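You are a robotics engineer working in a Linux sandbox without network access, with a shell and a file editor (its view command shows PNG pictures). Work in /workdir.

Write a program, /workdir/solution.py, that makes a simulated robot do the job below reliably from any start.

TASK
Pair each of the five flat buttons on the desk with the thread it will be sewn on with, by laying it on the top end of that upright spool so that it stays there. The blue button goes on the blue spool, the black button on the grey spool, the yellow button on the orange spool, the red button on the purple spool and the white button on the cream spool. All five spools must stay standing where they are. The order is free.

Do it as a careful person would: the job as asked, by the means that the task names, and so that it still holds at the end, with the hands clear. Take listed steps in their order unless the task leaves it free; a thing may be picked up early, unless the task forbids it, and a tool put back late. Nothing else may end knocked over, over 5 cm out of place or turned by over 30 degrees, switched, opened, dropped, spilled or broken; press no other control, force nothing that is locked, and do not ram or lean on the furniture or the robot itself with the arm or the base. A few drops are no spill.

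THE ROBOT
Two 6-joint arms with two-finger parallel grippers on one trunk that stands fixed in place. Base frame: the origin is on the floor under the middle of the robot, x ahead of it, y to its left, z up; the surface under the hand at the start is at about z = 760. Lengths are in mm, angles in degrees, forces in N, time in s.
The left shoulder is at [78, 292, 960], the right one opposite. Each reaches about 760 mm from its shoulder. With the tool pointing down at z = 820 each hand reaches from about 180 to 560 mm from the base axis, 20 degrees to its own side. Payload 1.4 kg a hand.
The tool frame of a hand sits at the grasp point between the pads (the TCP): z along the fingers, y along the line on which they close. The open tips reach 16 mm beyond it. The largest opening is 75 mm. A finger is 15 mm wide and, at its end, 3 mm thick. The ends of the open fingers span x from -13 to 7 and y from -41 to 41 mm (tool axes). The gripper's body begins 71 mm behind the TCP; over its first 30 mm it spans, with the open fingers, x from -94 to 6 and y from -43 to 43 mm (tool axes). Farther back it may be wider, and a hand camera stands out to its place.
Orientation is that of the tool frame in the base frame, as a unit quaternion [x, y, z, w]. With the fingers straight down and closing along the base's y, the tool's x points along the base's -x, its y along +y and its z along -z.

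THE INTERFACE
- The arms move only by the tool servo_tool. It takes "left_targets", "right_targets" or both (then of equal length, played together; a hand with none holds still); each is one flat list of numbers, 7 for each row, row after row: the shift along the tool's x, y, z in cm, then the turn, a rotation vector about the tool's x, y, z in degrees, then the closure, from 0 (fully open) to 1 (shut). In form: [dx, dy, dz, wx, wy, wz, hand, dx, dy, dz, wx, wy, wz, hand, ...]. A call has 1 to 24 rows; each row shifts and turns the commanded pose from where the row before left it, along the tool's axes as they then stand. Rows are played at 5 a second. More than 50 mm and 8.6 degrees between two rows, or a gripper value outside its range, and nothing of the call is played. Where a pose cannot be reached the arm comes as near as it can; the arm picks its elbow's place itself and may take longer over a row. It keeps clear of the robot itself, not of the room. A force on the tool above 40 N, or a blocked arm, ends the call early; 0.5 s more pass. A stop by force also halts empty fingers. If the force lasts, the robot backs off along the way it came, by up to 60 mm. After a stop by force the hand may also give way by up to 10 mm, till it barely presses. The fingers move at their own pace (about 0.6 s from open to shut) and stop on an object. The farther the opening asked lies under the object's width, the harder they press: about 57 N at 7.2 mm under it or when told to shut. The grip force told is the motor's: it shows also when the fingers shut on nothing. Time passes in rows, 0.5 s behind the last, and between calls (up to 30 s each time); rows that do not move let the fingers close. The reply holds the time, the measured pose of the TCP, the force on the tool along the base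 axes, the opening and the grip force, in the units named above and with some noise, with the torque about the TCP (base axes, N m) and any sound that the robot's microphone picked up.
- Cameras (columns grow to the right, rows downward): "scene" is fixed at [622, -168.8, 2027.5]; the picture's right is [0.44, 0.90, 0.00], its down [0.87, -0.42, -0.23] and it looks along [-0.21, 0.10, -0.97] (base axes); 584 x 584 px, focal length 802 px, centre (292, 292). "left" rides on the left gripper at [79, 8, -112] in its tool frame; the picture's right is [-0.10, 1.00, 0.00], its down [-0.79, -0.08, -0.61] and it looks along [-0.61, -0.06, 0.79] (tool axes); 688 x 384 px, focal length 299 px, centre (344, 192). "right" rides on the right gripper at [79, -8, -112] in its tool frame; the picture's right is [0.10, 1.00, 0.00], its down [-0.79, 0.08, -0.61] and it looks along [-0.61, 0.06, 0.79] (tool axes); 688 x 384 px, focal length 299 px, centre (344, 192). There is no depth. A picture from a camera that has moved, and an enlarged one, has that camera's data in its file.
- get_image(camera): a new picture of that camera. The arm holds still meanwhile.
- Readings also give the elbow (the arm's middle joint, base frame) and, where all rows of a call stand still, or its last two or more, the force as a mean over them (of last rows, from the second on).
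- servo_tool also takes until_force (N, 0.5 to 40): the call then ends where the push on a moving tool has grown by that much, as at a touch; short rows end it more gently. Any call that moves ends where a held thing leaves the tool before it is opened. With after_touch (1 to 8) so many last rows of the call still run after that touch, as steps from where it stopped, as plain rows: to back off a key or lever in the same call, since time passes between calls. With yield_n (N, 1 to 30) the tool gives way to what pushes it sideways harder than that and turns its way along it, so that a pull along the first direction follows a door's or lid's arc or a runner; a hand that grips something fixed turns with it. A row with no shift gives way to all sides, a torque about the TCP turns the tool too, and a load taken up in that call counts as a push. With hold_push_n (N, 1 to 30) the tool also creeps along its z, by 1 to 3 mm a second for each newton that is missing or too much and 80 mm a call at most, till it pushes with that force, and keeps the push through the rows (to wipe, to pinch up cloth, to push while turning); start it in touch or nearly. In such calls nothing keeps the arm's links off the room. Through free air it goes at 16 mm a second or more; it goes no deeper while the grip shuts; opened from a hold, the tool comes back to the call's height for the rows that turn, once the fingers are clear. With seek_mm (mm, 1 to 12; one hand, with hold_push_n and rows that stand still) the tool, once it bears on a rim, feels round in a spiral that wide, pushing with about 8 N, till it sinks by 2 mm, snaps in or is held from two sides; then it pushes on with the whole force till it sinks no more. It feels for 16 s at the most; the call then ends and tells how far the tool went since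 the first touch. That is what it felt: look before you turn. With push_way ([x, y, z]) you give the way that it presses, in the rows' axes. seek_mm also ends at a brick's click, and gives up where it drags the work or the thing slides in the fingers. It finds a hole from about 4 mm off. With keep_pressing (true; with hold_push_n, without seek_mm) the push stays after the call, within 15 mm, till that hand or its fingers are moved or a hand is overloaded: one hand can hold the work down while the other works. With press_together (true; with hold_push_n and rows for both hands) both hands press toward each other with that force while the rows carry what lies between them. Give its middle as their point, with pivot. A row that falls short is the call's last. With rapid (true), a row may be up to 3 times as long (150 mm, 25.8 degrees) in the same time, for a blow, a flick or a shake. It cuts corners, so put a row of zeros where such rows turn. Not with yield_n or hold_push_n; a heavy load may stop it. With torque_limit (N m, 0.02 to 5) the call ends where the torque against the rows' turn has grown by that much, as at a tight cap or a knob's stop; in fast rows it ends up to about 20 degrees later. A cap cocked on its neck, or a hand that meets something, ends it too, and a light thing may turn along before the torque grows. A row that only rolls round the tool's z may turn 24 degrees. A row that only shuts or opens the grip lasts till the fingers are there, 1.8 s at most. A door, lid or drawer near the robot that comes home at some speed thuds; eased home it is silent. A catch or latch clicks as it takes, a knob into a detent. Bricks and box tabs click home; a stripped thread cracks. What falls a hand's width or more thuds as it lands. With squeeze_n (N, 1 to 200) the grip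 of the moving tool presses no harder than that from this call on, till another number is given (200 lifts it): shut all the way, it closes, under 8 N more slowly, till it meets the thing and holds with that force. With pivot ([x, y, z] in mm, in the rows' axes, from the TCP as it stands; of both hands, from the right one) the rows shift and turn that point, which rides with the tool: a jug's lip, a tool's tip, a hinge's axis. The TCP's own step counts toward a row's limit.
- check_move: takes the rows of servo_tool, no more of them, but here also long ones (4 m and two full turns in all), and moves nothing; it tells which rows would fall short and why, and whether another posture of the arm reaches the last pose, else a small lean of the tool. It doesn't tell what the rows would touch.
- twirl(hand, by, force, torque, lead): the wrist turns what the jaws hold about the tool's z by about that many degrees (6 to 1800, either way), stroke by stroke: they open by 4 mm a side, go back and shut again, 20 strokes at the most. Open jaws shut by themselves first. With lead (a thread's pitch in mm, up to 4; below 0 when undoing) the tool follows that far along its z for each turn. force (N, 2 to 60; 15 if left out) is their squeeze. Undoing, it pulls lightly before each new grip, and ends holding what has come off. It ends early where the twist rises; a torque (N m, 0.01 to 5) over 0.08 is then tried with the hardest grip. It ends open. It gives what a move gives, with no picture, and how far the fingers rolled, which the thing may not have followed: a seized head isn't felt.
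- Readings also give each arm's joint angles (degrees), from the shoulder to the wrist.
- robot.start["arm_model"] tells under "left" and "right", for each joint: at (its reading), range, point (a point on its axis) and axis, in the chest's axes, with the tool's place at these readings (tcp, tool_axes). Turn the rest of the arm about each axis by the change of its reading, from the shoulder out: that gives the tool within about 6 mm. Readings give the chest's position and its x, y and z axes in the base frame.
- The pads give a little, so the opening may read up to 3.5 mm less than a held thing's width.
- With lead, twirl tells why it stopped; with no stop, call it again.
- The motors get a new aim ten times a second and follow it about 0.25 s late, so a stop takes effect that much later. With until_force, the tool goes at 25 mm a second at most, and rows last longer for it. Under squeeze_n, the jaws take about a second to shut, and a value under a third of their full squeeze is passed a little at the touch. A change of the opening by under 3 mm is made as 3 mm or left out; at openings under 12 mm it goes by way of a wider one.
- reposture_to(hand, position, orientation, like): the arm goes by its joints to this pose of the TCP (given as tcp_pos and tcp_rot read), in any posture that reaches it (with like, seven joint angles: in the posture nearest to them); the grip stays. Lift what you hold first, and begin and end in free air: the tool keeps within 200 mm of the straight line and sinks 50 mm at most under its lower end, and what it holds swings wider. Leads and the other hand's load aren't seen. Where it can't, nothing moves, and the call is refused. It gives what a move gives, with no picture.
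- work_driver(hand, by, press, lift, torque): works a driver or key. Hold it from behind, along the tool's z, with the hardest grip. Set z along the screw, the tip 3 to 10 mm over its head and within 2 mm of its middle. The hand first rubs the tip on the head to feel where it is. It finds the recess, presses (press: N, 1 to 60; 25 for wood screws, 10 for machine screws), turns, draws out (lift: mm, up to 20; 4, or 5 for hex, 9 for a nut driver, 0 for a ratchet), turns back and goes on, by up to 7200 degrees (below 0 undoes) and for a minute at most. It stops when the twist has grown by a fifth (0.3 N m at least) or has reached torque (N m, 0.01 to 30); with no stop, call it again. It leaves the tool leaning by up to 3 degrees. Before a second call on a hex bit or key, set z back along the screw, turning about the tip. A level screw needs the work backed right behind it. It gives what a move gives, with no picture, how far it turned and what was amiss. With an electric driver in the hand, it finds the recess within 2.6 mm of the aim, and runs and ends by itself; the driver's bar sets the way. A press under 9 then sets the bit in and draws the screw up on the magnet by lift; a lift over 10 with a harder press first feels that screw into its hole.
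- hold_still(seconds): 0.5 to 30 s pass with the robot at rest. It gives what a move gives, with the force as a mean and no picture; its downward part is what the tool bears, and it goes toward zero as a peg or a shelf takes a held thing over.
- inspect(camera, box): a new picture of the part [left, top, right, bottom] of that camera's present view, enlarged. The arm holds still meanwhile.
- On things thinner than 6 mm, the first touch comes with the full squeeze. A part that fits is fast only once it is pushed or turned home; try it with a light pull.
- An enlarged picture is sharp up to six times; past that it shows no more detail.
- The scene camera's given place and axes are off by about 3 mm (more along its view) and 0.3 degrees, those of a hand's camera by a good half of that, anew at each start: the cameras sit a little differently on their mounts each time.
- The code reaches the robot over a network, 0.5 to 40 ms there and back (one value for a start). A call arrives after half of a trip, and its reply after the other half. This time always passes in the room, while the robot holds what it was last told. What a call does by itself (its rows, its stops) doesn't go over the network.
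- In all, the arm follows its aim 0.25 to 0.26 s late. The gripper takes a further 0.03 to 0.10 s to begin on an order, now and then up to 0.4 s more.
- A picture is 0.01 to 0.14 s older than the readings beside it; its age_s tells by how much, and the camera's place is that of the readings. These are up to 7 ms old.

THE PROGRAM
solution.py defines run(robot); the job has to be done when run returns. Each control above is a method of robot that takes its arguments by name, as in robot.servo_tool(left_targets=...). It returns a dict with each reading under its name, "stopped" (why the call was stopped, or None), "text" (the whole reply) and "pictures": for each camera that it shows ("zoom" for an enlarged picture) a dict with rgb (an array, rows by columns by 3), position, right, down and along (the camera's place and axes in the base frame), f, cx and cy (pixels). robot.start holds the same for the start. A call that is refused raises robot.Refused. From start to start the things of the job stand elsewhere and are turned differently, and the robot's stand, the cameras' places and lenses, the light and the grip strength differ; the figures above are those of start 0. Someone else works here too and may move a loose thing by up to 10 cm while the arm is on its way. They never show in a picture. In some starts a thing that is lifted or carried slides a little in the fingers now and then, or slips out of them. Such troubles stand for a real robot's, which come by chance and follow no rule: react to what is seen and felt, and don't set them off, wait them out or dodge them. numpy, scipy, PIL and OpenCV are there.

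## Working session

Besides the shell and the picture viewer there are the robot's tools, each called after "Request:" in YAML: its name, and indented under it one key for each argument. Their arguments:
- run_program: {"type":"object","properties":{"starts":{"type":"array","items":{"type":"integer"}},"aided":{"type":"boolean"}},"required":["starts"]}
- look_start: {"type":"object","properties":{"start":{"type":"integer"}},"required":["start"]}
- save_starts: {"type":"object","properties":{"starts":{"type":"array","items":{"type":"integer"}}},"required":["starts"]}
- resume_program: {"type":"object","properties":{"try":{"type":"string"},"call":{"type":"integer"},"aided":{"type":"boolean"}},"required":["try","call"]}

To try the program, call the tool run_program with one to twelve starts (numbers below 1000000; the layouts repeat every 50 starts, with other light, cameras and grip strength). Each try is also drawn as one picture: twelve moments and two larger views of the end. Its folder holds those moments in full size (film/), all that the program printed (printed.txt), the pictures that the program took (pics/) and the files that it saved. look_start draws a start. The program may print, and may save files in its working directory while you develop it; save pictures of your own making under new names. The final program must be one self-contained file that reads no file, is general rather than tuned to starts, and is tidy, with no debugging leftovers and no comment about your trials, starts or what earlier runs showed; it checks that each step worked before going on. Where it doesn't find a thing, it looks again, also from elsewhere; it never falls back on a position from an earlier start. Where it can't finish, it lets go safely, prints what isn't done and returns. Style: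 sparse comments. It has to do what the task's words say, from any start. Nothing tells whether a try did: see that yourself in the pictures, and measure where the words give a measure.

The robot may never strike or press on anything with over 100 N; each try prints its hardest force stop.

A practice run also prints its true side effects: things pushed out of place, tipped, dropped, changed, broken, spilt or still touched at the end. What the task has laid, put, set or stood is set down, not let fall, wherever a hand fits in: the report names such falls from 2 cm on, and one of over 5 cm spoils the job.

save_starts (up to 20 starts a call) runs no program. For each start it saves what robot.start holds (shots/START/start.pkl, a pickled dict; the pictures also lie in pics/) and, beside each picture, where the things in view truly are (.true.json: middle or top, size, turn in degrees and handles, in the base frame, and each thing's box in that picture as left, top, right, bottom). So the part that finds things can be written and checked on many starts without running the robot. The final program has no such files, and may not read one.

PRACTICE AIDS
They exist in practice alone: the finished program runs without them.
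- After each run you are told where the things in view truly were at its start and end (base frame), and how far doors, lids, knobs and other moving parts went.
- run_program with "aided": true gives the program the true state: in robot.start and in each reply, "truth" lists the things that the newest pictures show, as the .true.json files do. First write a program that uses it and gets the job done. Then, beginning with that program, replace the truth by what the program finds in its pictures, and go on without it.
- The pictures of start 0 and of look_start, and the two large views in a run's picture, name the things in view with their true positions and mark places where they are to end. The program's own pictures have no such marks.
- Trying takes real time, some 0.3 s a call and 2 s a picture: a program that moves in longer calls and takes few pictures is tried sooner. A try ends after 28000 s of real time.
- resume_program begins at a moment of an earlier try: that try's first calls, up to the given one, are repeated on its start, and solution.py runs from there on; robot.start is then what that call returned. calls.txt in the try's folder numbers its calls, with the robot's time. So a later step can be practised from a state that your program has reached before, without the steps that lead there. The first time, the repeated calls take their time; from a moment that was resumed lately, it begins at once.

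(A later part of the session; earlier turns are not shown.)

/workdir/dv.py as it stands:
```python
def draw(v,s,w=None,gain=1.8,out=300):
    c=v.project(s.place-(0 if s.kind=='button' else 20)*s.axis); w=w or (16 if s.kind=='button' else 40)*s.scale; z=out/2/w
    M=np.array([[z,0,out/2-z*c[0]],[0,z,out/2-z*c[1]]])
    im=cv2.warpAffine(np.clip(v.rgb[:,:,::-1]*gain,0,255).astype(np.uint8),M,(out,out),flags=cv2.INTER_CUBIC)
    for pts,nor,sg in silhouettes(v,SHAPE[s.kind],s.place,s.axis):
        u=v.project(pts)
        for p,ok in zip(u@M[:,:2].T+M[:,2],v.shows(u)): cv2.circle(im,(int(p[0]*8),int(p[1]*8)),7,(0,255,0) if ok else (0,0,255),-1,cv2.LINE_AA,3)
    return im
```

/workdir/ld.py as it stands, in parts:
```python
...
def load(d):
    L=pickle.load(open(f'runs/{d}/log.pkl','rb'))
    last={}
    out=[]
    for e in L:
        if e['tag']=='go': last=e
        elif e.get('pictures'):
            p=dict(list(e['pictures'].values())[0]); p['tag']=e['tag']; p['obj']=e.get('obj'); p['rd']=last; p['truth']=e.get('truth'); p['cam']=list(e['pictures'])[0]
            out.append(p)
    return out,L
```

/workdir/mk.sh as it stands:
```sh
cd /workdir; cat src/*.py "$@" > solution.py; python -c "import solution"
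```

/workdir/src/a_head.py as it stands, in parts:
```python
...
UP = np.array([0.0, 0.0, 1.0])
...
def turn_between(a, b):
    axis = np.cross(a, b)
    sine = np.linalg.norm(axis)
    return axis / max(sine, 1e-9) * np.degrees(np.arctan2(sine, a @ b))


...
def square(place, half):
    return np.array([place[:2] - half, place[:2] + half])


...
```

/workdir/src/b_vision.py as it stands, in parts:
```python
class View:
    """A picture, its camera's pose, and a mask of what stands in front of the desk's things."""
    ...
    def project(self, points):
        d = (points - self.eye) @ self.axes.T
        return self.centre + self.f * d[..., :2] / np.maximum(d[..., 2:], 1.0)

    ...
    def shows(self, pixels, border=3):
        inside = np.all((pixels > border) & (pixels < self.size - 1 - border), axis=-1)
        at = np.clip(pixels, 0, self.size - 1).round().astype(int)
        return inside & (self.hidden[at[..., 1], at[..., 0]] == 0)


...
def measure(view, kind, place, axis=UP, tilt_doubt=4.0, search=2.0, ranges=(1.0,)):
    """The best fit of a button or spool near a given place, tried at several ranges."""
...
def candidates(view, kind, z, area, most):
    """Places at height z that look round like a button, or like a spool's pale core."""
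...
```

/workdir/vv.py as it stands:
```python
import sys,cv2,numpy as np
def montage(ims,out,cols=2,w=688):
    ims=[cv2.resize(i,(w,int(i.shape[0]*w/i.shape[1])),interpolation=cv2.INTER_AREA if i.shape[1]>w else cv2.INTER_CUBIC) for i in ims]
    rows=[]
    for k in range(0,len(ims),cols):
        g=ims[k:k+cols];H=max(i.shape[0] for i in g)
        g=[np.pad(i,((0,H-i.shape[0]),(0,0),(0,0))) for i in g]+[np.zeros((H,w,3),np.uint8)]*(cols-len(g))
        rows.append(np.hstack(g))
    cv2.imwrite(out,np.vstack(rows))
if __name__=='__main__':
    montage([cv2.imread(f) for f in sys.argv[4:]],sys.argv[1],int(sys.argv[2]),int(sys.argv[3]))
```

Request:
run_program:
  starts: [0]
  aided: true

```text
start 0: the program ran to its end; ended at 206 s after 204 calls; force stops 0; side effects: button tipped; button was dropped, not set down; picture: runs/009_start0/film.png
truly, at the start (base frame, mm): button middle [438.0, -331.0, 762.0], turned -103.0 degrees; thread spool middle [536.0, -268.0, 789.0], turned -69.0 degrees; button middle [446.0, -191.0, 762.0], turned -121.0 degrees; thread spool middle [539.0, -191.0, 789.0], turned -43.0 degrees; button middle [402.0, -128.0, 762.0], turned -85.0 degrees; thread spool middle [508.0, -37.0, 789.0], turned -31.0 degrees; button middle [450.0, 100.0, 762.0], turned -90.0 degrees; thread spool middle [552.0, 100.0, 789.0], turned -23.0 degrees; button middle [361.0, 167.0, 762.0], turned -175.0 degrees; thread spool middle [472.0, 226.0, 789.0], turned -86.0 degrees; sewing thread middle [685.0, -318.0, 760.0]
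truly, at the end (base frame, mm): button middle [545.0, -373.0, 762.0], turned 22.0 degrees; thread spool middle [536.0, -268.0, 789.0], turned -69.0 degrees; button middle [446.0, -191.0, 762.0], turned -121.0 degrees; thread spool middle [539.0, -191.0, 789.0], turned -43.0 degrees; button middle [509.0, -39.0, 820.0], turned -85.0 degrees; thread spool middle [508.0, -37.0, 789.0], turned -31.0 degrees; button middle [552.0, 100.0, 820.0], turned -87.0 degrees; thread spool middle [552.0, 100.0, 789.0], turned -23.0 degrees; button middle [471.0, 226.0, 820.0], turned -165.0 degrees; thread spool middle [472.0, 226.0, 789.0], turned -86.0 degrees
8] tip z 68.3
  HOME cream h=7 True miss[-0.  -0.1  0.7]
  step to [475.9 219.3 819.5] miss[-0.7  1.2 -1.9] rot[0.1 0.1 0.2] lag[ 0.1  0.1  0.1 -0.2  0.2  0.3] F[-9.1, 1.6, 0.8]
   #61 ok  cream spool [478.2 218.5 816.1] lean[-0.7 -1.6] sup[ 0  0 86] vis[ 0  0 71] m0.13 mv[ 0. -0.]
   #61 dshift[-0.2  0.2  0.3] dtw[-0.1 -0.1 -0. ] shift[ 1.9 -6.7  4.6] sd[0.9 1.  0.9 0.3 0.4 0.6]
   target in tool [ 1.9 -2.2 19.4] tip z 60.5
  step to [475.9 219.3 819.5] miss[-0.5  0.6 -1.1] rot[0.1 0.2 0.2] lag[ 0.1 -0.1  0.1 -0.3  0.1  0.1] F[0.2, 1.0, -0.6]
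   #62 ok  cream spool [478.  218.2 814. ] lean[ 0.2 -0.2] sup[ 0  0 77] vis[ 0  0 75] m0.12 mv[ 0.  -0.1]
   #62 dshift[-0.2  0.5  0.5] dtw[ 0.  -0.1  0. ] shift[ 1.7 -6.1  5.1] sd[0.9 1.  0.9 0.3 0.4 0.6]
   target in tool [ 2.1 -1.9 20.1] tip z 61.2
  step to [476.  219.2 819.5] miss[-0.5  0.9 -0.7] rot[0.  0.2 0.3] lag[ 0.2 -0.1  0.1 -0.3  0.1  0. ] F[-4.5, 0.8, 0.0]
   #63 ok  cream spool [477.7 219.  812.4] lean[0.4 1.6] sup[ 0  0 81] vis[18  0 75] m0.13 mv[0.2 0. ]
   #63 dshift[-0.4 -0.1  0.7] dtw[ 0. -0.  0.] shift[ 1.3 -6.2  5.8] sd[0.8 1.  0.8 0.3 0.4 0.6]
   target in tool [ 2.1 -1.4 20.7] tip z 61.8
  HOME cream h=1.5 True miss[-1.1  0.7 -0.3]
  gap 40.0 -> 39.7 force 0.0 
  step to [472.2 220.8 861.9] miss[-1.  -0.2 -3. ] rot[ 0.   0.3 -0. ] lag[ 0.2 -0.1  0.1 -0.3  0.1  0. ] F[-1.5, 0.1, -2.2]
   #64 ok  white button [473.9 220.1 823.3] lean[-0.  -0.9] sup[100] vis[100] m0.80 mv[-0.2  0.1]
   #64 dshift[ 0.6 -0.6 -1.2] dtw[ 0.   0.1 -0. ] shift[ 1.9 -6.8  4.6] sd[1.  1.  1.  0.5 0.5 0.7]
  travel left to [389.6 236.  910. ] miss[ 2.7 -0.9 -4.2] t=196.1
  travel left to [225 500 960] miss[ 0.4 -2.4  0.4] t=198.8
    seen blue spool [ 538.5 -275.2  818. ] lean[0.1 0.4] sup[100 100  97] vis[100 100 100] m0.65 col[-43 -41 -76]
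    seen grey spool [ 541.8 -198.   818. ] lean[0.3 0.3] sup[100 100  81] vis[100 100 100] m0.56 col[-61  -6 -10]
    seen white button [474.7 219.7 819.9] lean[1.4 2.4] sup[90] vis[100] m0.66 col[63 -4 -7]
    seen red button [555.9  93.3 819.9] lean[-0.1  0.5] sup[93] vis[100] m0.61 col[ 19 143   0]
    seen yellow button [506.3 -39.6 761.9] lean[-0.8  0.4] sup[81] vis[100] m0.60 col[ 50  15 117]
    seen blue button [ 546.7 -380.9  761.9] lean[0.6 0.6] sup[89] vis[100] m0.54 col[ 25 -72 -72]
    seen black button [ 449.9 -197.3  761.9] lean[-0.1 -0.1] sup[75] vis[100] m0.49 col[-55  -7 -13]
SURVEY lost {('spool', 'orange')} paired ['red', 'white'] real 278



end real 278 t 198.8
```

```bash
cd /workdir && head -150 runs/009_start0/printed.txt | cut -c1-190
```

```text
  travel left to [225 500 960] miss[-0.  -2.7  0.2] t=3.2
  travel right to [ 225 -500  960] miss[-0.4  0.2 -0.6] t=5.9
    seen blue spool [ 538.5 -275.1  818. ] lean[0.1 0.5] sup[100 100  98] vis[100 100 100] m0.65 col[-42 -42 -76]
    seen orange spool [511.2 -43.8 818. ] lean[0.4 0.5] sup[100 100 100] vis[100 100 100] m0.62 col[-22  61  76]
    seen purple spool [555.7  93.  818. ] lean[0.8 0.3] sup[ 95 100 100] vis[100 100 100] m0.58 col[-55  36 -83]
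    seen grey spool [ 541.8 -198.   818. ] lean[0.3 0.3] sup[100 100  79] vis[100 100 100] m0.55 col[-60  -6 -11]
    seen cream spool [476.2 218.7 818. ] lean[0.2 0.3] sup[ 70 100  91] vis[100 100 100] m0.48 col[-16   1  10]
    seen yellow button [ 404.4 -134.8  761.9] lean[ 0.1 -0.2] sup[96] vis[100] m0.70 col[54 11 45]
    seen white button [364.7 160.3 761.9] lean[0.9 1. ] sup[96] vis[100] m0.69 col[46 -3 -6]
    seen blue button [ 440.5 -338.2  761.9] lean[0.6 0.4] sup[100] vis[100] m0.61 col[ 15 -51 -65]
    seen red button [454.5  93.4 761.9] lean[-0.3 -0.5] sup[82] vis[100] m0.50 col[ 11 131  -2]
    seen black button [ 449.9 -197.3  761.9] lean[-0.2 -0.1] sup[71] vis[100] m0.49 col[-55  -8 -12]
SURVEY lost set() paired [] real 20
PLAN blue right 12 -3 real 21
  travel right to [ 350.6 -332.8  869.9] miss[-2.6 -0.6  0.2] t=17.3
   #1 OUT white button [ 572.1 -256.1  792.7] lean[0.  1.3] sup[82] vis[62] m0.38 col[74 -1 28] mv[0. 0.]
   #1 ok  black button [ 453.1 -186.1  747.9] lean[0.6 1.5] sup[90] vis[100] m0.52 col[-116   -5  -14] mv[-0.  0.]
   #1 ok  blue button [ 515.5 -273.6  782.2] lean[0.1 0.9] sup[91] vis[56] m0.26 col[-64 -32 -73] mv[98.6 59.6]
   #1 dshift[-2.5 -7.5  0.9] dtw[ 2.5  0.7 -2.8] shift[-2.5 -7.5  0.9] sd[10.2  8.6 10.3  2.4  3.   3.6]
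PLAN blue right 18 -78 real 25
  travel right to [ 539.1 -278.6  861.9] miss[ 1.1 -1.   3.3] t=21.9
  step to [ 539.1 -278.6  839.9] miss[-1.4  1.2 -2.4] rot[0.3 0.3 0.1] lag[-0.   0.  -0.4  0.2  0.2  0.1] F[-4.3, -0.9, 0.2]
   #2 OUT white button [ 694.4 -293.1  794.9] lean[-0.8 -2.7] sup[68] vis[100] m0.39 col[106 -10 -77] mv[0. 0.]
   #2 ok  black button [ 548.9 -322.3  754.3] lean[-3.7  1.7] sup[85] vis[100] m0.56 col[-46   1   6] mv[  94.7 -117.9]
   #2 ok  blue button [ 437.8 -331.5  750.6] lean[-0.4  3.3] sup[98] vis[100] m0.45 col[ 13 -70 -75] mv[-105.6  -42.5]
   #2 dshift[-0.9 10.7  6.6] dtw[-1.8  1.4 -1.3] shift[-3.4  3.1  7.5] sd[12.2 11.5  5.2  2.2  1.9  4.4]
  step to [ 433.5 -321.2  831.9] miss[ 1.3 -0.6  0.4] rot[-0.5  0.1 -0.1] lag[-0.1 -0.2  0.  -0.1 -0.1 -0.1] F[4.6, 1.0, -0.3]
   #3 ok  blue button [ 437.  -327.3  770.2] lean[0.6 1.9] sup[100] vis[100] m0.61 mv[ 0. -0.]
   #3 dshift[-1.3  6.7 -8.2] dtw[-0.3  1.6 -1. ] shift[-4.7  9.8 -0.7] sd[2.3 2.  2.2 1.7 1.5 4. ]
   target in tool [16.6  2.6 76.6] tip z 62.8
  step to [ 433.5 -321.2  831.9] miss[ 0.8 -0.3 -0.7] rot[-0.3  0.1 -0.2] lag[-0.2 -0.5  0.3 -0.2 -0.3 -0.3] F[5.6, 0.8, -1.1]
   #4 ok  blue button [ 434.  -321.7  761.9] lean[1.  0.4] sup[100] vis[100] m0.61 mv[ 0.2 -0.1]
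   #4 dshift[-0.  -0.1 -0.2] dtw[0.2 0.2 0.2] shift[-4.8  9.8 -0.8] sd[2.1 1.8 1.7 1.4 1.3 3.9]
   target in tool [24.6  1.  80.9] tip z 69.4
  HOME blue h=70 True miss[-0.4 -0.2 -0.6]
  step to [ 433.7 -321.3  796.9] miss[1.3 0.3 2.4] rot[ 0.2 -0.6  0.2] lag[-0.2 -0.1  0.1  0.  -0.2 -0.1] F[-0.4, -0.8, 0.2]
   #5 ok  blue button [ 433.2 -319.9  760.8] lean[0.7 0.4] sup[100] vis[100] m0.62 mv[-0.2  0.3]
   #5 dshift[ 0.5 -1.7  0.8] dtw[ 0.4  0.3 -0.1] shift[-4.2  8.   0. ] sd[1.5 1.3 1.3 1.2 1.1 3.9]
   target in tool [15.8 -0.6 51.3] tip z 38.5
  HOME blue h=35 True miss[ 0.7 -1.2  3.5]
  step to [ 433.5 -321.   770.9] miss[0.5 0.2 2.6] rot[ 0.4 -0.2  0. ] lag[-0.   0.2  0.2 -0.1  0.2  0. ] F[-0.5, -1.0, 2.1]
   #6 ok  blue button [ 433.5 -319.   761.6] lean[0.1 0. ] sup[100] vis[100] m0.59 mv[-0.   0.3]
   #6 dshift[-0.  -1.7  0.4] dtw[ 0.2  0.  -0.1] shift[-4.2  6.3  0.4] sd[1.  1.2 1.1 1.1 1.  3.9]
   target in tool [ 8.   0.8 26.5] tip z 12.5
  step to [ 433.4 -320.7  770.9] miss[-0.8 -0.2  0.1] rot[0.3 0.1 0.1] lag[ 0.1  0.2  0.1 -0.2  0.4  0.2] F[-0.2, 0.1, 0.9]
   #7 ok  blue button [ 433.4 -321.   761.8] lean[-0.2  0. ] sup[100] vis[100] m0.56 mv[-0. -0.]
   #7 dshift[0.  0.2 0. ] dtw[-0. -0.  0.] shift[-4.2  6.5  0.5] sd[0.9 1.2 1.  1.  0.9 3.9]
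   target in tool [ 5.5  1.7 24.2] tip z 9.6
  step to [ 433.4 -320.8  770.9] miss[ 0.5  0.3 -0.6] rot[ 0.3 -0.   0. ] lag[ 0.2  0.1  0.2 -0.2  0.6  0.2] F[-1.2, -1.0, 1.4]
   #8 ok  blue button [ 433.  -320.4  761.8] lean[ 0.  -0.2] sup[98] vis[100] m0.54 mv[-0.3  0.1]
   #8 dshift[ 0.1 -0.3  0.1] dtw[0.  0.  0.1] shift[-4.1  6.2  0.5] sd[0.8 1.2 0.9 0.9 0.8 3.9]
   target in tool [ 5.4  0.3 23.6] tip z 9.0
  HOME blue h=9 True miss[-0.4  0.3 -0. ]
  step to [ 433.1 -320.7  764.9] miss[ 0.1 -0.4 -0.1] rot[-0.3 -0.2  0.1] lag[ 0.2  0.1  0.2 -0.2  0.6  0.2] F[3.1, -1.2, 1.5]
  step to [ 433.1 -320.7  761.9] miss[-0.8 -0.2  0.7] rot[-0.1  0.   0.1] lag[ 0.2  0.1  0.2 -0.2  0.6  0.2] F[-4.5, -1.3, 3.2]
  step to [ 433.1 -320.7  758.9] miss[-0.7 -0.3  3.4] rot[-0.1  0.   0.1] lag[ 0.2  0.1  0.2 -0.2  0.6  0.2] F[-2.2, -0.3, 4.9]
   #9 ok  blue button [ 434.2 -323.7  758.9] lean[1.4 1.2] sup[89] vis[100] m0.49 mv[ 0.1 -0. ]
   #9 dshift[-0.1  0.4  0.5] dtw[-0.   0.1 -0.1] shift[-4.2  6.5  1.1] sd[0.8 1.3 0.9 0.9 0.8 3.9]
   target in tool [ 2.7  1.8 16.7] tip z 1.5
  gap 0 -> 20.6 force 22.2 
   #10 HELD [-3.   0.6 24.3] axis[-21.7  -1.2 -53. ] open 20.6 button [ 435.1 -329.1  756.2] lean[-4.2  0.4] sup[75] vis[84] m0.38
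  step to [ 432.3 -318.3  861.9] miss[-3.   0.3 -5.8] rot[-0.3  0.7  0. ] lag[ 0.2  0.1  0.2 -0.2  0.6  0.2] F[-0.1, -1.8, -3.0]
   #11 HELD [-3.   0.6 23.6] axis[-24.3  -1.1 -51.9] open 20.6 button [ 431.  -328.1  852.1] lean[-6.6 -1.1] sup[79] vis[84] m0.44
  travel right to [ 538.5 -275.1  861.9] miss[ 0.1 -1.8  3.2] t=44.7
   #12 ok  grey spool [ 540.9 -182.6  815.4] lean[1.5 0.9] sup[79 41 75] vis[100 100 100] m0.37 col[-31  -3 -10] mv[-0.   0.2]
   #12 ok  blue button [ 705.9 -270.   818.3] lean[-1.1 -4.4] sup[76] vis[100] m0.44 col[ 60  -8 -56] mv[0. 0.]
   #12 OUT white button [ 577.9 -249.2  757.1] lean[-0.5  3.2] sup[79] vis[100] m0.61 col[15  0  1] mv[0. 0.]
   #12 dshift[  0.  -16.1   0.8] dtw[ 1.   0.2 -0.6] shift[-4.2 -9.5  1.9] sd[5.5 2.8 1.8 1.  0.9 3.3]
   #13 HELD [-2.3  0.6 22.3] axis[-24.5  -0.5 -51.8] open 20.6 button [ 537.3 -292.7  866.9] lean[-1.5 -6.7] sup[80] vis[81] m0.42
the right arm cannot reach [ 703. -287.  840.]
  gap 40 -> 40.6 force 0.0 
  travel right to [ 434.3 -296.   910. ] miss[ 2.7 -0.7 -4.9] t=49.5
  travel right to [ 225 -500  960] miss[ 1.5  4.5 -0.5] t=52.1
    seen blue spool [ 538.5 -275.2  818. ] lean[0.1 0.4] sup[100 100  98] vis[100 100 100] m0.65 col[-42 -42 -76]
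    seen orange spool [511.2 -43.8 818. ] lean[0.4 0.6] sup[100 100  97] vis[100 100 100] m0.62 col[-20  61  76]
    seen purple spool [555.7  92.9 818. ] lean[0.6 0.3] sup[100 100 100] vis[100 100 100] m0.59 col[-55  36 -83]
    seen grey spool [ 541.8 -198.   818. ] lean[0.3 0.4] sup[100 100  79] vis[100 100 100] m0.55 col[-61  -6 -11]
    seen cream spool [476.2 218.7 818. ] lean[0.2 0.2] sup[ 70 100  92] vis[100 100 100] m0.48 col[-15   1  10]
    seen yellow button [ 404.4 -134.9  761.9] lean[ 0.1 -0.2] sup[95] vis[100] m0.70 col[53 11 45]
    seen white button [364.7 160.3 761.9] lean[0.9 1. ] sup[96] vis[100] m0.69 col[47 -3 -6]
    seen blue button [ 546.6 -380.9  761.9] lean[0.6 0.7] sup[89] vis[100] m0.54 col[ 25 -73 -72]
    seen red button [454.4  93.4 761.9] lean[-0.2 -0.5] sup[81] vis[100] m0.50 col[ 12 132  -3]
    seen black button [ 450.1 -197.7  761.9] lean[-0.1 -0. ] sup[76] vis[100] m0.49 col[-55  -7 -13]
SURVEY lost set() paired [] real 80
PLAN black right 12 9 real 81
  travel right to [ 361.2 -211.5  869.9] miss[-1.4  0.2  1.2] t=64.0
   #14 ok  grey spool [ 527.8 -211.7  824.2] lean[0.8 2.5] sup[97 45 94] vis[100 100 100] m0.42 col[-43   1  -4] mv[-0.1 -0. ]
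   #14 dshift[13.1  4.8 -0.3] dtw[0.8 1.5 2.7] shift[ 8.9 -4.8  1.6] sd[ 6.1 11.   4.2  0.9  1.8  3.8]
   #16 ok  grey spool [ 539.6 -198.1  819.2] lean[-0.1  0.9] sup[100  37  93] vis[100 100 100] m0.42 col[-41   0  -7] mv[-0.1  0.1]
   #16 dshift[1.4 0.5 0.6] dtw[-0.   0.4 -0.2] shift[10.3 -4.3  2.2] sd[ 4.6 10.4  3.   0.7  1.3  3.6]
the black button is not where it was
  gap 40 -> 40.0 force 0.1 
  travel right to [ 312.3 -225.   910. ] miss[ 2.9  1.3 -1.9] t=69.8
  travel right to [ 225 -500  960] miss[ 1.3  3.3 -1.8] t=72.8
    seen blue spool [ 538.5 -275.2  818. ] lean[0.1 0.5] sup[100 100  98] vis[100 100 100] m0.66 col[-42 -41 -76]
    seen orange spool [511.2 -43.8 818. ] lean[0.4 0.6] sup[100 100  98] vis[100 100 100] m0.62 col[-22  61  76]
    seen purple spool [555.7  93.  818. ] lean[0.7 0.4] sup[ 93 100 100] vis[100 100 100] m0.58 col[-55  36 -82]
    seen grey spool [ 541.8 -198.   818. ] lean[0.3 0.3] sup[100 100  78] vis[100 100 100] m0.55 col[-61  -6 -11]
    seen cream spool [476.2 218.7 818. ] lean[0.2 0.2] sup[ 70 100  90] vis[100 100 100] m0.48 col[-15   1  10]
    seen yellow button [ 404.4 -134.9  761.9] lean[ 0.3 -0.1] sup[98] vis[100] m0.71 col[53 11 45]
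    seen white button [364.7 160.3 761.9] lean[0.7 1.1] sup[98] vis[100] m0.70 col[47 -3 -6]
    seen blue button [ 546.7 -380.9  761.9] lean[0.7 0.5] sup[89] vis[100] m0.55 col[ 24 -72 -72]
    seen red button [454.4  93.4 761.9] lean[-0.3 -0.2] sup[78] vis[100] m0.49 col[ 11 131  -2]
    seen black button [ 449.9 -197.3  761.9] lean[-0.2 -0.1] sup[73] vis[100] m0.49 col[-55  -7 -13]
SURVEY lost set() paired [] real 110
PLAN yellow right 12 15 real 110
  travel right to [ 317.6 -158.8  869.9] miss[-0.6 -0.7  0.8] t=84.7
   #17 dshift[0. 0. 0.] dtw[0. 0. 0.] shift[10.3 -4.3  2.2] sd[16.  18.7 15.5  4.8  5.   6. ]
   #18 ok  yellow button [ 407.2 -129.6  762.5] lean[ 0.  -0.9] sup[100] vis[100] m0.71 mv[0. 0.]
   #18 dshift[-4.2 -5.1 -1.1] dtw[-0.1 -0.6 -0. ] shift[ 6.1 -9.4  1.1] sd[4.5 9.7 5.9 2.1 2.  5.9]
   target in tool [-79.6   4.6 132.4] tip z 109.9
PLAN yellow right 18 15 real 116
  travel right to [ 404.4 -134.9  861.9] miss[-1.8  3.3  3.6] t=87.3
  step to [ 404.4 -134.9  839.9] miss[0.5 2.5 1.2] rot[ 0.3 -0.4  0.2] lag[-0.2  0.1 -0.1  0.3  0.  -0.1] F[-0.1, 1.0, 0.7]
   #19 ok  blue spool [ 537.  -279.8  813.9] lean[-0.8 -0.4] sup[60 62 93] vis[100 100 100] m0.48 col[-28 -20 -61] mv[0.3 0.1]
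   #19 ok  grey spool [ 536.6 -200.9  818.7] lean[-0.6  1.8] sup[95 41 82] vis[100 100 100] m0.43 col[-42  -1  -7] mv[ 0.2 -0. ]
   #19 OUT white button [615.5 -83.9 801.9] lean[ 1.2 -4.6] sup[73] vis[100] m0.41 col[-32   4  32] mv[0. 0.]
   #19 ok  yellow button [ 406.  -131.1  761.2] lean[-0.8  1.1] sup[100] vis[100] m0.67 col[ 46  16 161] mv[0.3 0.7]
   #19 ok  black button [ 448.9 -197.2  758.9] lean[-0.8  0.8] sup[92] vis[100] m0.48 col[-93  -9 -14] mv[-0.7 -0.7]
   #19 dshift[-0.8 -1.7  0.4] dtw[-0.8  0.1  2.4] shift[  5.3 -11.    1.4] sd[1.2 1.2 1.9 0.4 0.7 0.5]
  step to [ 404.7 -134.2  831.9] miss[-0.  -0.3  0.4] rot[-0.2  0.1  0.3] lag[-0.2  0.1  0.1  0.1 -0.   0.1] F[2.3, 0.2, 1.7]
   #20 ok  yellow button [ 403.5 -134.2  764. ] lean[ 0.2 -0.9] sup[95] vis[100] m0.73 mv[0.  0.1]
   #20 dshift[ 0.1 -0.  -0.9] dtw[-0.1 -0.3 -0.1] shift[  5.4 -11.    0.5] sd[1.  1.2 1.4 0.4 0.7 0.5]
   target in tool [24.4  0.9 81.6] tip z 70.0
  HOME yellow h=70 True miss[-0.3 -0.6 -0. ]
  step to [ 404.7 -134.1  796.9] miss[ 0.3 -0.2  2. ] rot[ 0.1 -0.4  0. ] lag[-0.2  0.4 -0.1  0.2 -0.1  0.2] F[-0.4, 1.1, 1.9]
   #21 ok  yellow button [ 404.3 -133.5  762.8] lean[ 0.1 -0.4] sup[96] vis[100] m0.75 mv[0.1 0.2]
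   #21 dshift[ 0.1 -0.6 -0.5] dtw[-0.  -0.1 -0. ] shift[  5.5 -11.6   0.1] sd[1.  1.1 1.1 0.5 0.7 0.6]
   target in tool [14.5  0.9 50. ] tip z 36.8
  HOME yellow h=35 True miss[ 0.2 -0.8  1.8]
  step to [ 404.8 -134.   770.9] miss[ 0.7 -1.1 -1.7] rot[-0.1  0.1 -0.2] lag[-0.1  0.2 -0.   0.2 -0.2  0.1] F[-5.1, 0.2, 2.6]
   #22 ok  yellow button [ 404.6 -133.9  761.5] lean[ 0.4 -0.4] sup[96] vis[100] m0.71 mv[-0.1 -0. ]
   #22 dshift[ 0.1 -0.2  0.4] dtw[ 0. -0.  0.] shift[  5.6 -11.8   0.5] sd[1.  1.  0.9 0.5 0.7 0.6]
   target in tool [ 5.8  1.2 22.4] tip z 7.9
  HOME yellow h=9 True miss[ 0.7 -1.1 -1.1]
  step to [ 404.7 -134.   764.9] miss[0.1 0.5 1.1] rot[-0.1  0.2 -0.2] lag[-0.1  0.2 -0.   0.2 -0.2  0.1] F[0.7, 0.1, 1.9]
  step to [ 404.7 -134.   761.9] miss[0.2 0.6 2.1] rot[-0.1  0.2 -0.1] lag[-0.1  0.2 -0.   0.2 -0.2  0.1] F[-0.1, -1.3, 3.1]
  step to [ 404.7 -134.   758.9] miss[0.2 0.5 4.9] rot[-0.1  0.2 -0.1] lag[-0.1  0.2 -0.   0.2 -0.2  0.1] F[-1.5, -1.1, 4.8]
   #23 ok  yellow button [ 404.1 -132.5  762. ] lean[ 0.4 -0.4] sup[96] vis[100] m0.69 mv[0.1 0.2]
   #23 dshift[ 0.6 -1.4  0. ] dtw[ 0.  -0.1  0. ] shift[  6.1 -13.1   0.5] sd[1.  1.  0.8 0.6 0.7 0.7]
   target in tool [ 4.1  1.  16.9] tip z 2.2
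  gap 0 -> 20.6 force 21.4 
   #24 HELD [ 3.7  0.5 17.5] axis[-17.3  -0.4 -54.6] open 20.6 button [ 406.  -134.6  761.5] lean[-0.5  0.2] sup[98] vis[82] m0.56
  step to [ 403.6 -135.8  861.9] miss[-2.7 -1.2 -5.3] rot[-0.4  0.8  0.2] lag[-0.1  0.2 -0.   0.2 -0.2  0.1] F[0.6, -0.9, -2.5]
   #25 HELD [ 3.   0.5 18.9] axis[-16.4  -0.2 -54.9] open 20.6 button [ 404.  -135.5  855. ] lean[-0.2  0.3] sup[96] vis[84] m0.61
  travel right to [511.2 -43.8 861.9] miss[ 0.8 -1.1  4. ] t=102.5
    seen ----- button [534.2  72.1 792. ] lean[-0.7  1.1] sup[85] vis[62] m0.24 col[-111   38  -80]
   #26 ok  orange spool [510.2 -41.9 818. ] lean[ 0.4 -0.7] sup[60 62 98] vis[100 100 100] m0.43 col[-6 57 62] mv[112.3 -19.4]
   #26 ok  grey spool [ 540.9 -197.2  818.4] lean[0.3 0.5] sup[89 58 84] vis[100 100  55] m0.35 col[-19  -1  -5] mv[-0.1 -0.3]
   #26 OUT white button [582.2 132.7 787.7] lean[ 0.2 -0.8] sup[70] vis[100] m0.43 col[29 -4 -4] mv[0. 0.]
```

View /workdir/runs/009_start0/fits0.jpg

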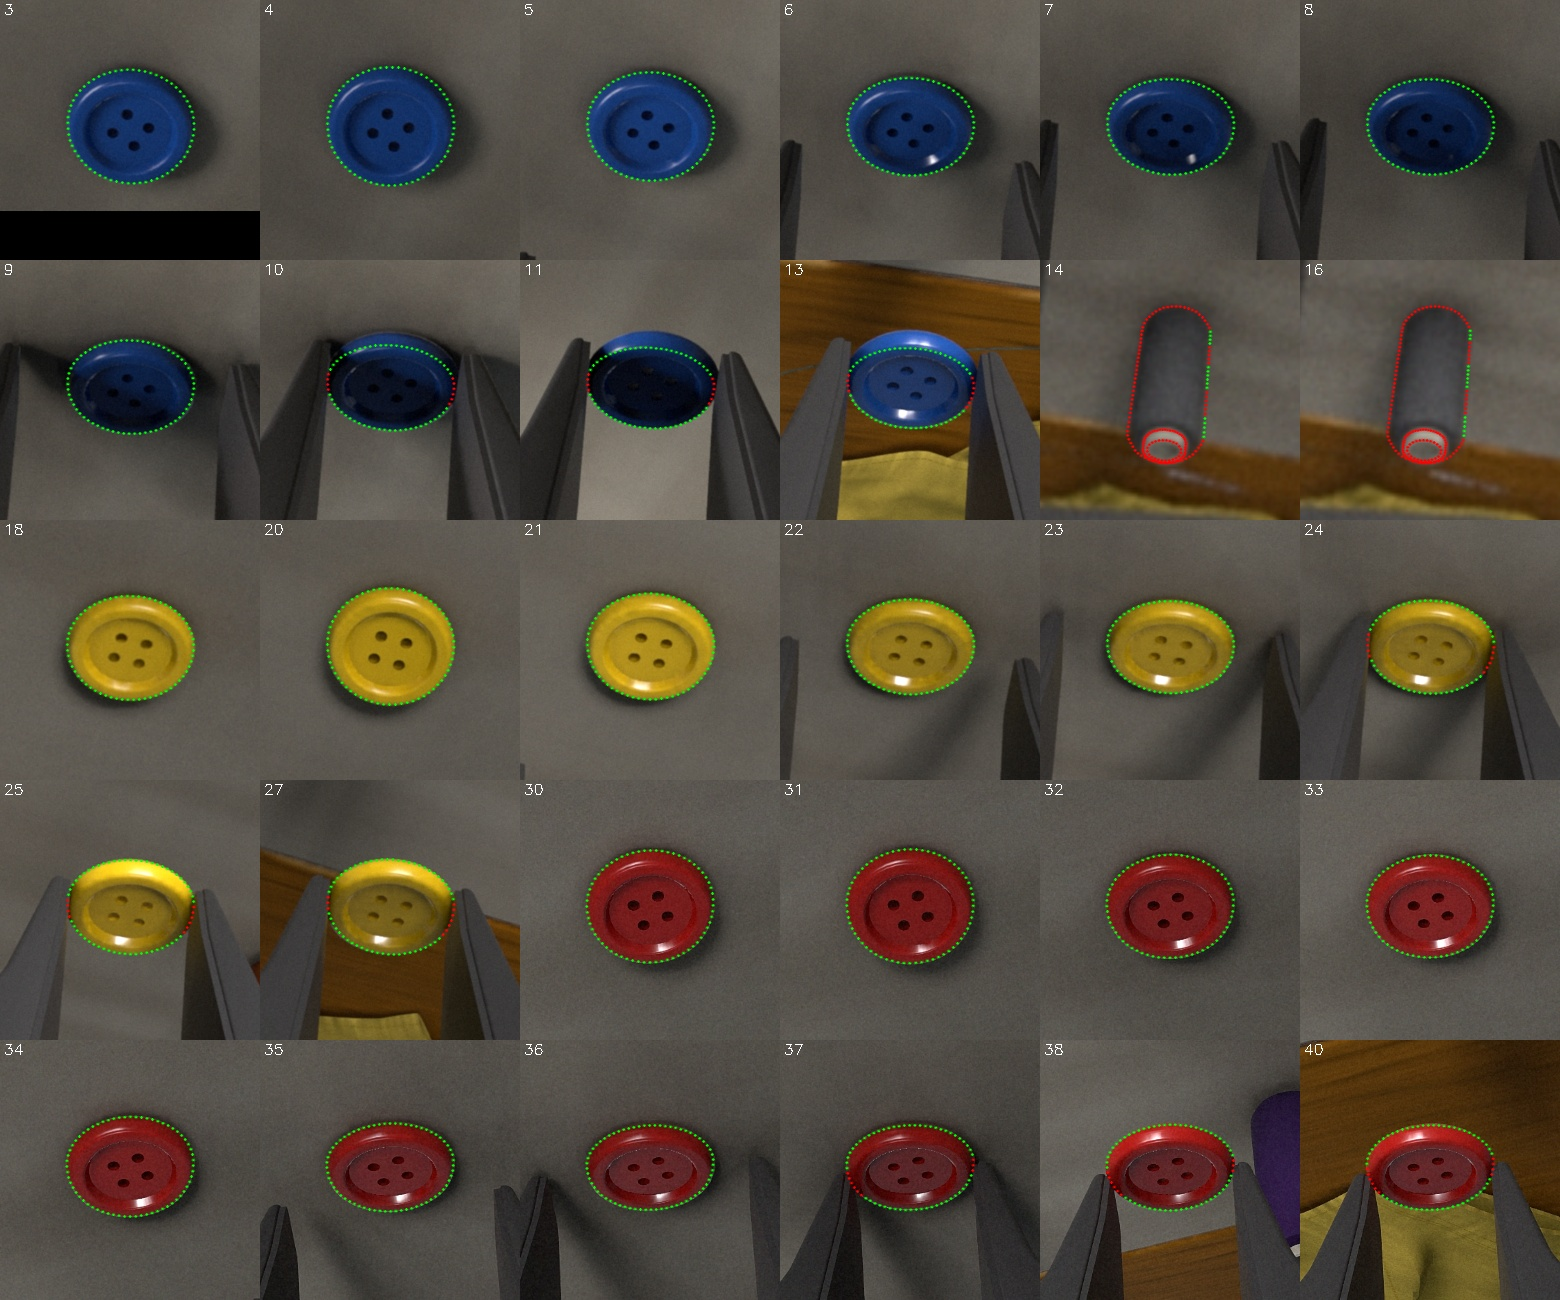

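```bash
cd /workdir && cat > lg.py <<'E'
import pickle,time,glob,sys
exec(''.join(open(f).read() for f in sorted(glob.glob('src/*.py'))))
from vv import montage
np.set_printoptions(suppress=True,precision=2,linewidth=200)
def load(d): return {e['n']:e for e in pickle.load(open(f'runs/{d}/log.pkl','rb'))}
def view_of(e):
    v=View(dict(rgb=cv2.imdecode(e['jpg'],1),position=e['eye'],right=e['axes'][0],down=e['axes'][1],along=e['axes'][2],f=e['f'],cx=e['centre'][0]+.5,cy=e['centre'][1]+.5))
    v.hidden=cv2.imdecode(e['hidden'],0); return v
def overlay(e,gain=1.5):
    v=view_of(e); im=np.clip(v.rgb[:,:,::-1]*gain,0,255).astype(np.uint8).copy()
    for k,p in e['places'].items():
        u=v.project(p)
        if v.shows(u,-20) or 1: cv2.drawMarker(im,tuple(int(x) for x in np.clip(u,-1e4,1e4)),(0,255,0),0,6); cv2.putText(im,k[1][:3],tuple(int(x) for x in np.clip(u+5,-1e4,1e4)),0,0.35,(0,255,0))
    cv2.drawContours(im,cv2.findContours(v.hidden,cv2.RETR_LIST,cv2.CHAIN_APPROX_NONE)[0],-1,(0,0,255),1)
    cv2.putText(im,str(e['n']),(3,14),0,0.5,(255,255,255)); return im
if __name__=='__main__':
    L=load(sys.argv[1]); ns=[int(x) for x in sys.argv[2:]] or [n for n in L if not L[n]['args']][:8]
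    montage([overlay(L[n]) for n in ns],'v/a.png',2,688)
E
python lg.py 009_start0 1 2 12 14 15 17 19 26
```

```text
(no output)
```

View /workdir/v/a.png

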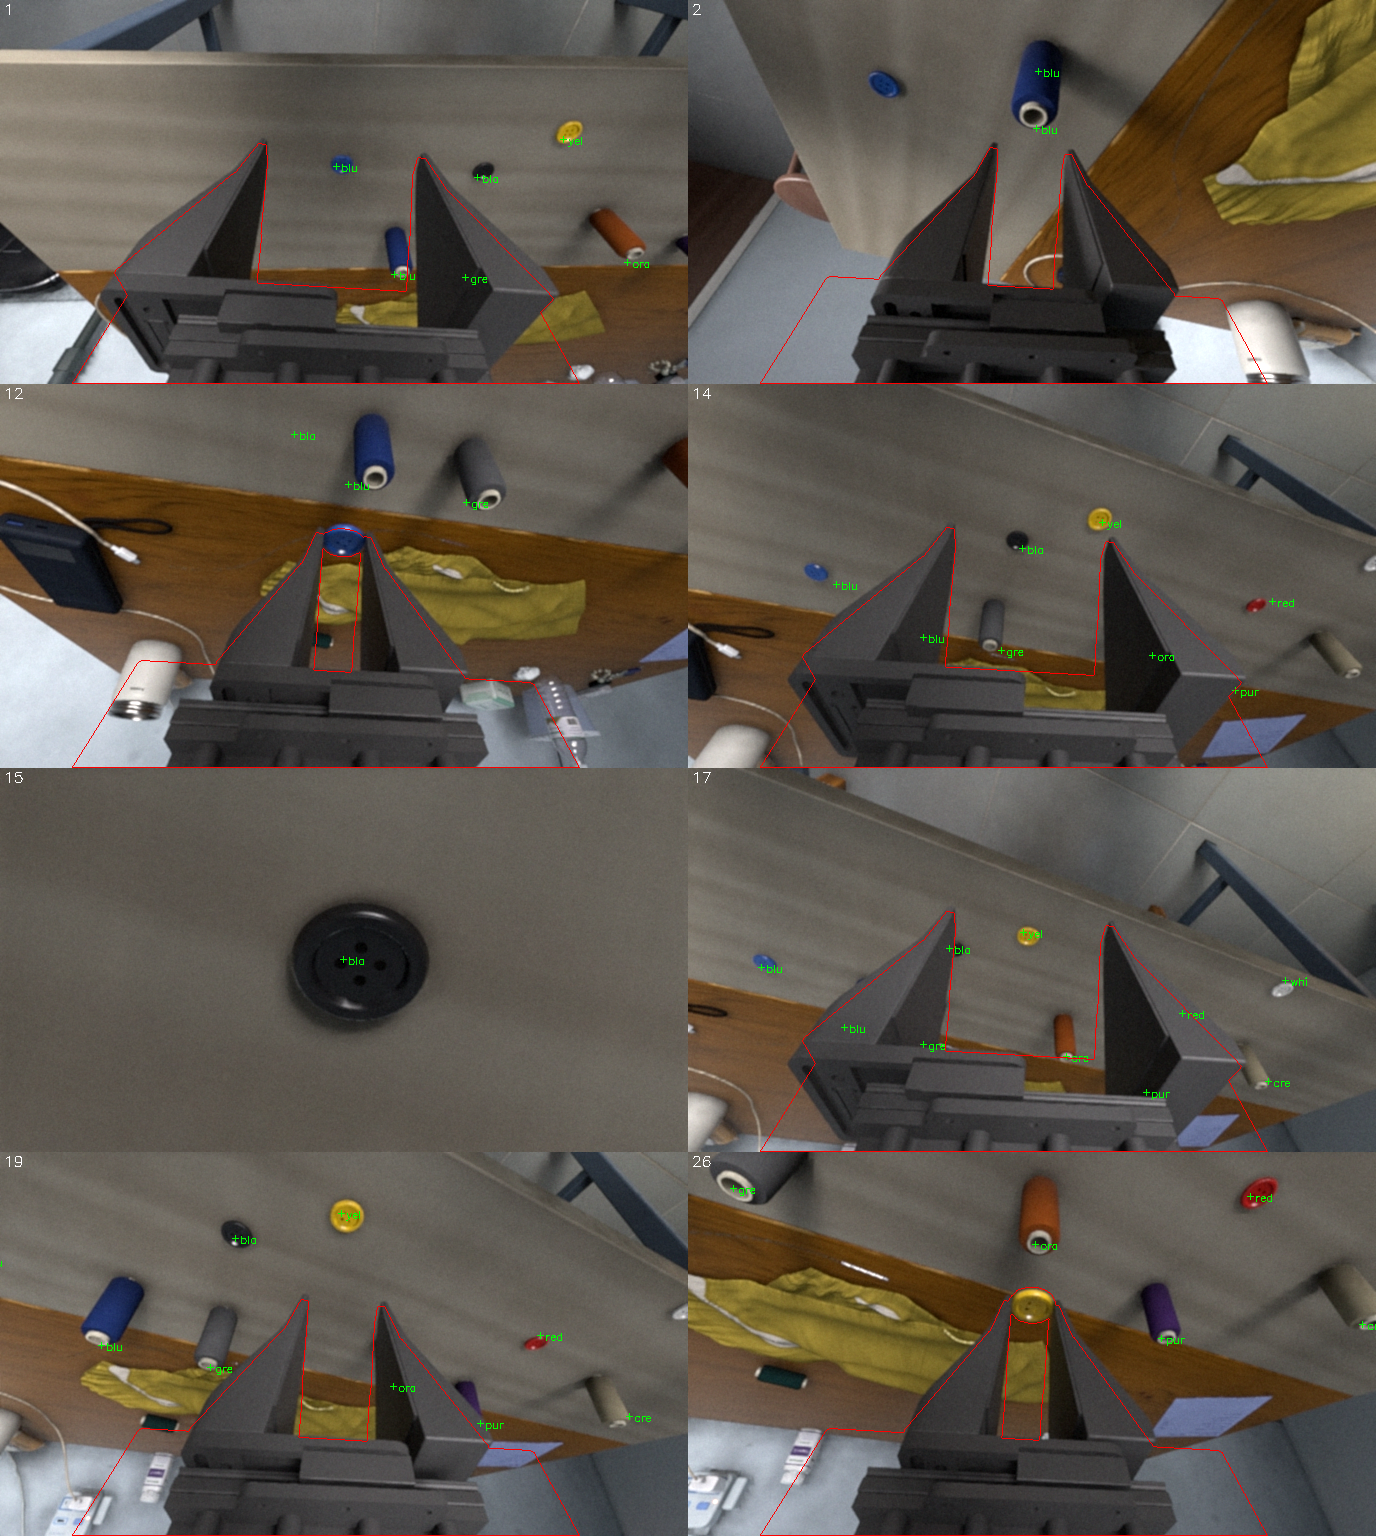

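```bash
cd /workdir && cat >> lg.py <<'E'
exec(open('dv.py').read())
def ss(s): return f"{s.kind} {s.place.round(1)} lean{turn_between(s.axis,UP)[:2].round(1)} sup{(s.support*100).astype(int)} vis{(s.visible*100).astype(int)} m{s.merit:.2f}"+('' if s.colour is None else f" col{np.round(s.colour*100).astype(int)}")
E
cat > t10.py <<'E'
from lg import *
L=load('009_start0'); ims=[]
for n,key in [(2,('spool','blue')),(12,('spool','blue')),(1,('spool','blue')),(1,('spool','orange')),(14,('spool','cream')),(15,('button','black')),(26,('spool','purple')),(26,('spool','orange'))]:
    v=view_of(L[n]); p=L[n]['places'][key]
    C=candidates(v,key[0],p[2],square(p,40),2)
    print(n,key,p,C)
    for g in C[:1]:
        for r in(0.95,1,1.05):
            s=measure(v,key[0],g,ranges=(r,),search=2 if key[0]=='spool' else 1.5); print('   ',ss(s)); ims.append(draw(v,s))
montage([np.ascontiguousarray(i) for i in ims],'v/a.png',6,260)
E
python t10.py
```

```text
2 ('spool', 'blue') [ 538.54 -275.14  818.  ] [array([ 534.04, -268.14,  818.  ])]
    spool [ 535.1 -271.9  813.7] lean[-3.5  3.7] sup[18 95 66] vis[100 100 100] m0.36
    spool [ 534.8 -271.2  815. ] lean[-1.4  4.3] sup[52 58 92] vis[100 100 100] m0.43
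    spool [ 534.8 -271.2  815. ] lean[-1.4  4.3] sup[50 62 92] vis[100 100 100] m0.43
12 ('spool', 'blue') [ 538.54 -275.14  818.  ] [array([ 531.54, -259.64,  818.  ])]
    spool [ 533.6 -259.4  815.2] lean[1.5 1. ] sup[47 58 86] vis[100 100 100] m0.44
    spool [ 533.5 -259.4  815.4] lean[1.5 1.1] sup[47 58 86] vis[100 100 100] m0.44
    spool [ 533.5 -259.4  815.3] lean[1.5 1.1] sup[47 58 86] vis[100 100 100] m0.44
1 ('spool', 'blue') [ 538.54 -275.14  818.  ] [array([ 504.18, -274.53,  836.53])]
    spool [ 497.3 -276.1  842.2] lean[-0.7  0.6] sup[96 38 51] vis[66 75 68] m0.27
    spool [ 501.  -275.3  839.8] lean[-0.6  1.1] sup[96 33 55] vis[68 75 69] m0.28
    spool [ 505.2 -274.4  837.1] lean[-0.7  1.1] sup[97 44 59] vis[70 75 68] m0.29
1 ('spool', 'orange') [511.25 -43.82 818.  ] [array([496.25, -45.82, 818.  ])]
    spool [508.7 -30.7 808.5] lean[0.9 1.6] sup[58 33 91] vis[100 100 100] m0.41
    spool [509.9 -29.3 807.7] lean[0.8 1.4] sup[60 41 92] vis[100 100 100] m0.42
    spool [510.  -29.3 807.6] lean[0.7 1.5] sup[58 33 90] vis[100 100 100] m0.42
14 ('spool', 'cream') [476.2  218.71 818.  ] [array([514.38, 242.03, 798.68])]
    spool [498.4 208.4 812.7] lean[-1.1  1.4] sup[85 33 76] vis[100 100 100] m0.33
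    spool [498.7 209.1 812.4] lean[-1.   1.4] sup[85 33 78] vis[100 100 100] m0.33
    spool [498.9 209.6 812.2] lean[-1.   1.3] sup[85 33 78] vis[100 100 100] m0.33
15 ('button', 'black') [ 450.1  -197.68  761.9 ] [array([ 433.44, -199.21,  786.72])]
    button [ 437.  -198.8  783.4] lean[2.2 0.9] sup[60] vis[100] m0.25
    button [ 439.6 -198.   779.6] lean[3. 3.] sup[62] vis[100] m0.27
    button [ 451.5 -194.6  759.9] lean[-0.5 -1.1] sup[100] vis[100] m0.46
26 ('spool', 'purple') [555.71  92.97 818.  ] [array([553.21,  95.97, 818.  ])]
    spool [555.8  98.9 816.4] lean[ 1.7 -1.3] sup[47 45 88] vis[100 100 100] m0.39
    spool [557.2 101.  813.5] lean[ 1.2 -0.6] sup[50 37 87] vis[100 100 100] m0.41
    spool [557.6 101.4 813.1] lean[ 1.3 -0.8] sup[47 45 88] vis[100 100 100] m0.40
26 ('spool', 'orange') [511.21 -43.81 818.  ] [array([509.21, -42.31, 818.  ])]
    spool [510.2 -41.9 818. ] lean[ 0.4 -0.7] sup[60 62 98] vis[100 100 100] m0.43
    spool [510.2 -42.  818. ] lean[ 0.4 -0.7] sup[64 62 97] vis[100 100 100] m0.43
    spool [510.3 -41.9 817.8] lean[ 0.3 -0.7] sup[60 62 97] vis[100 100 100] m0.43
```

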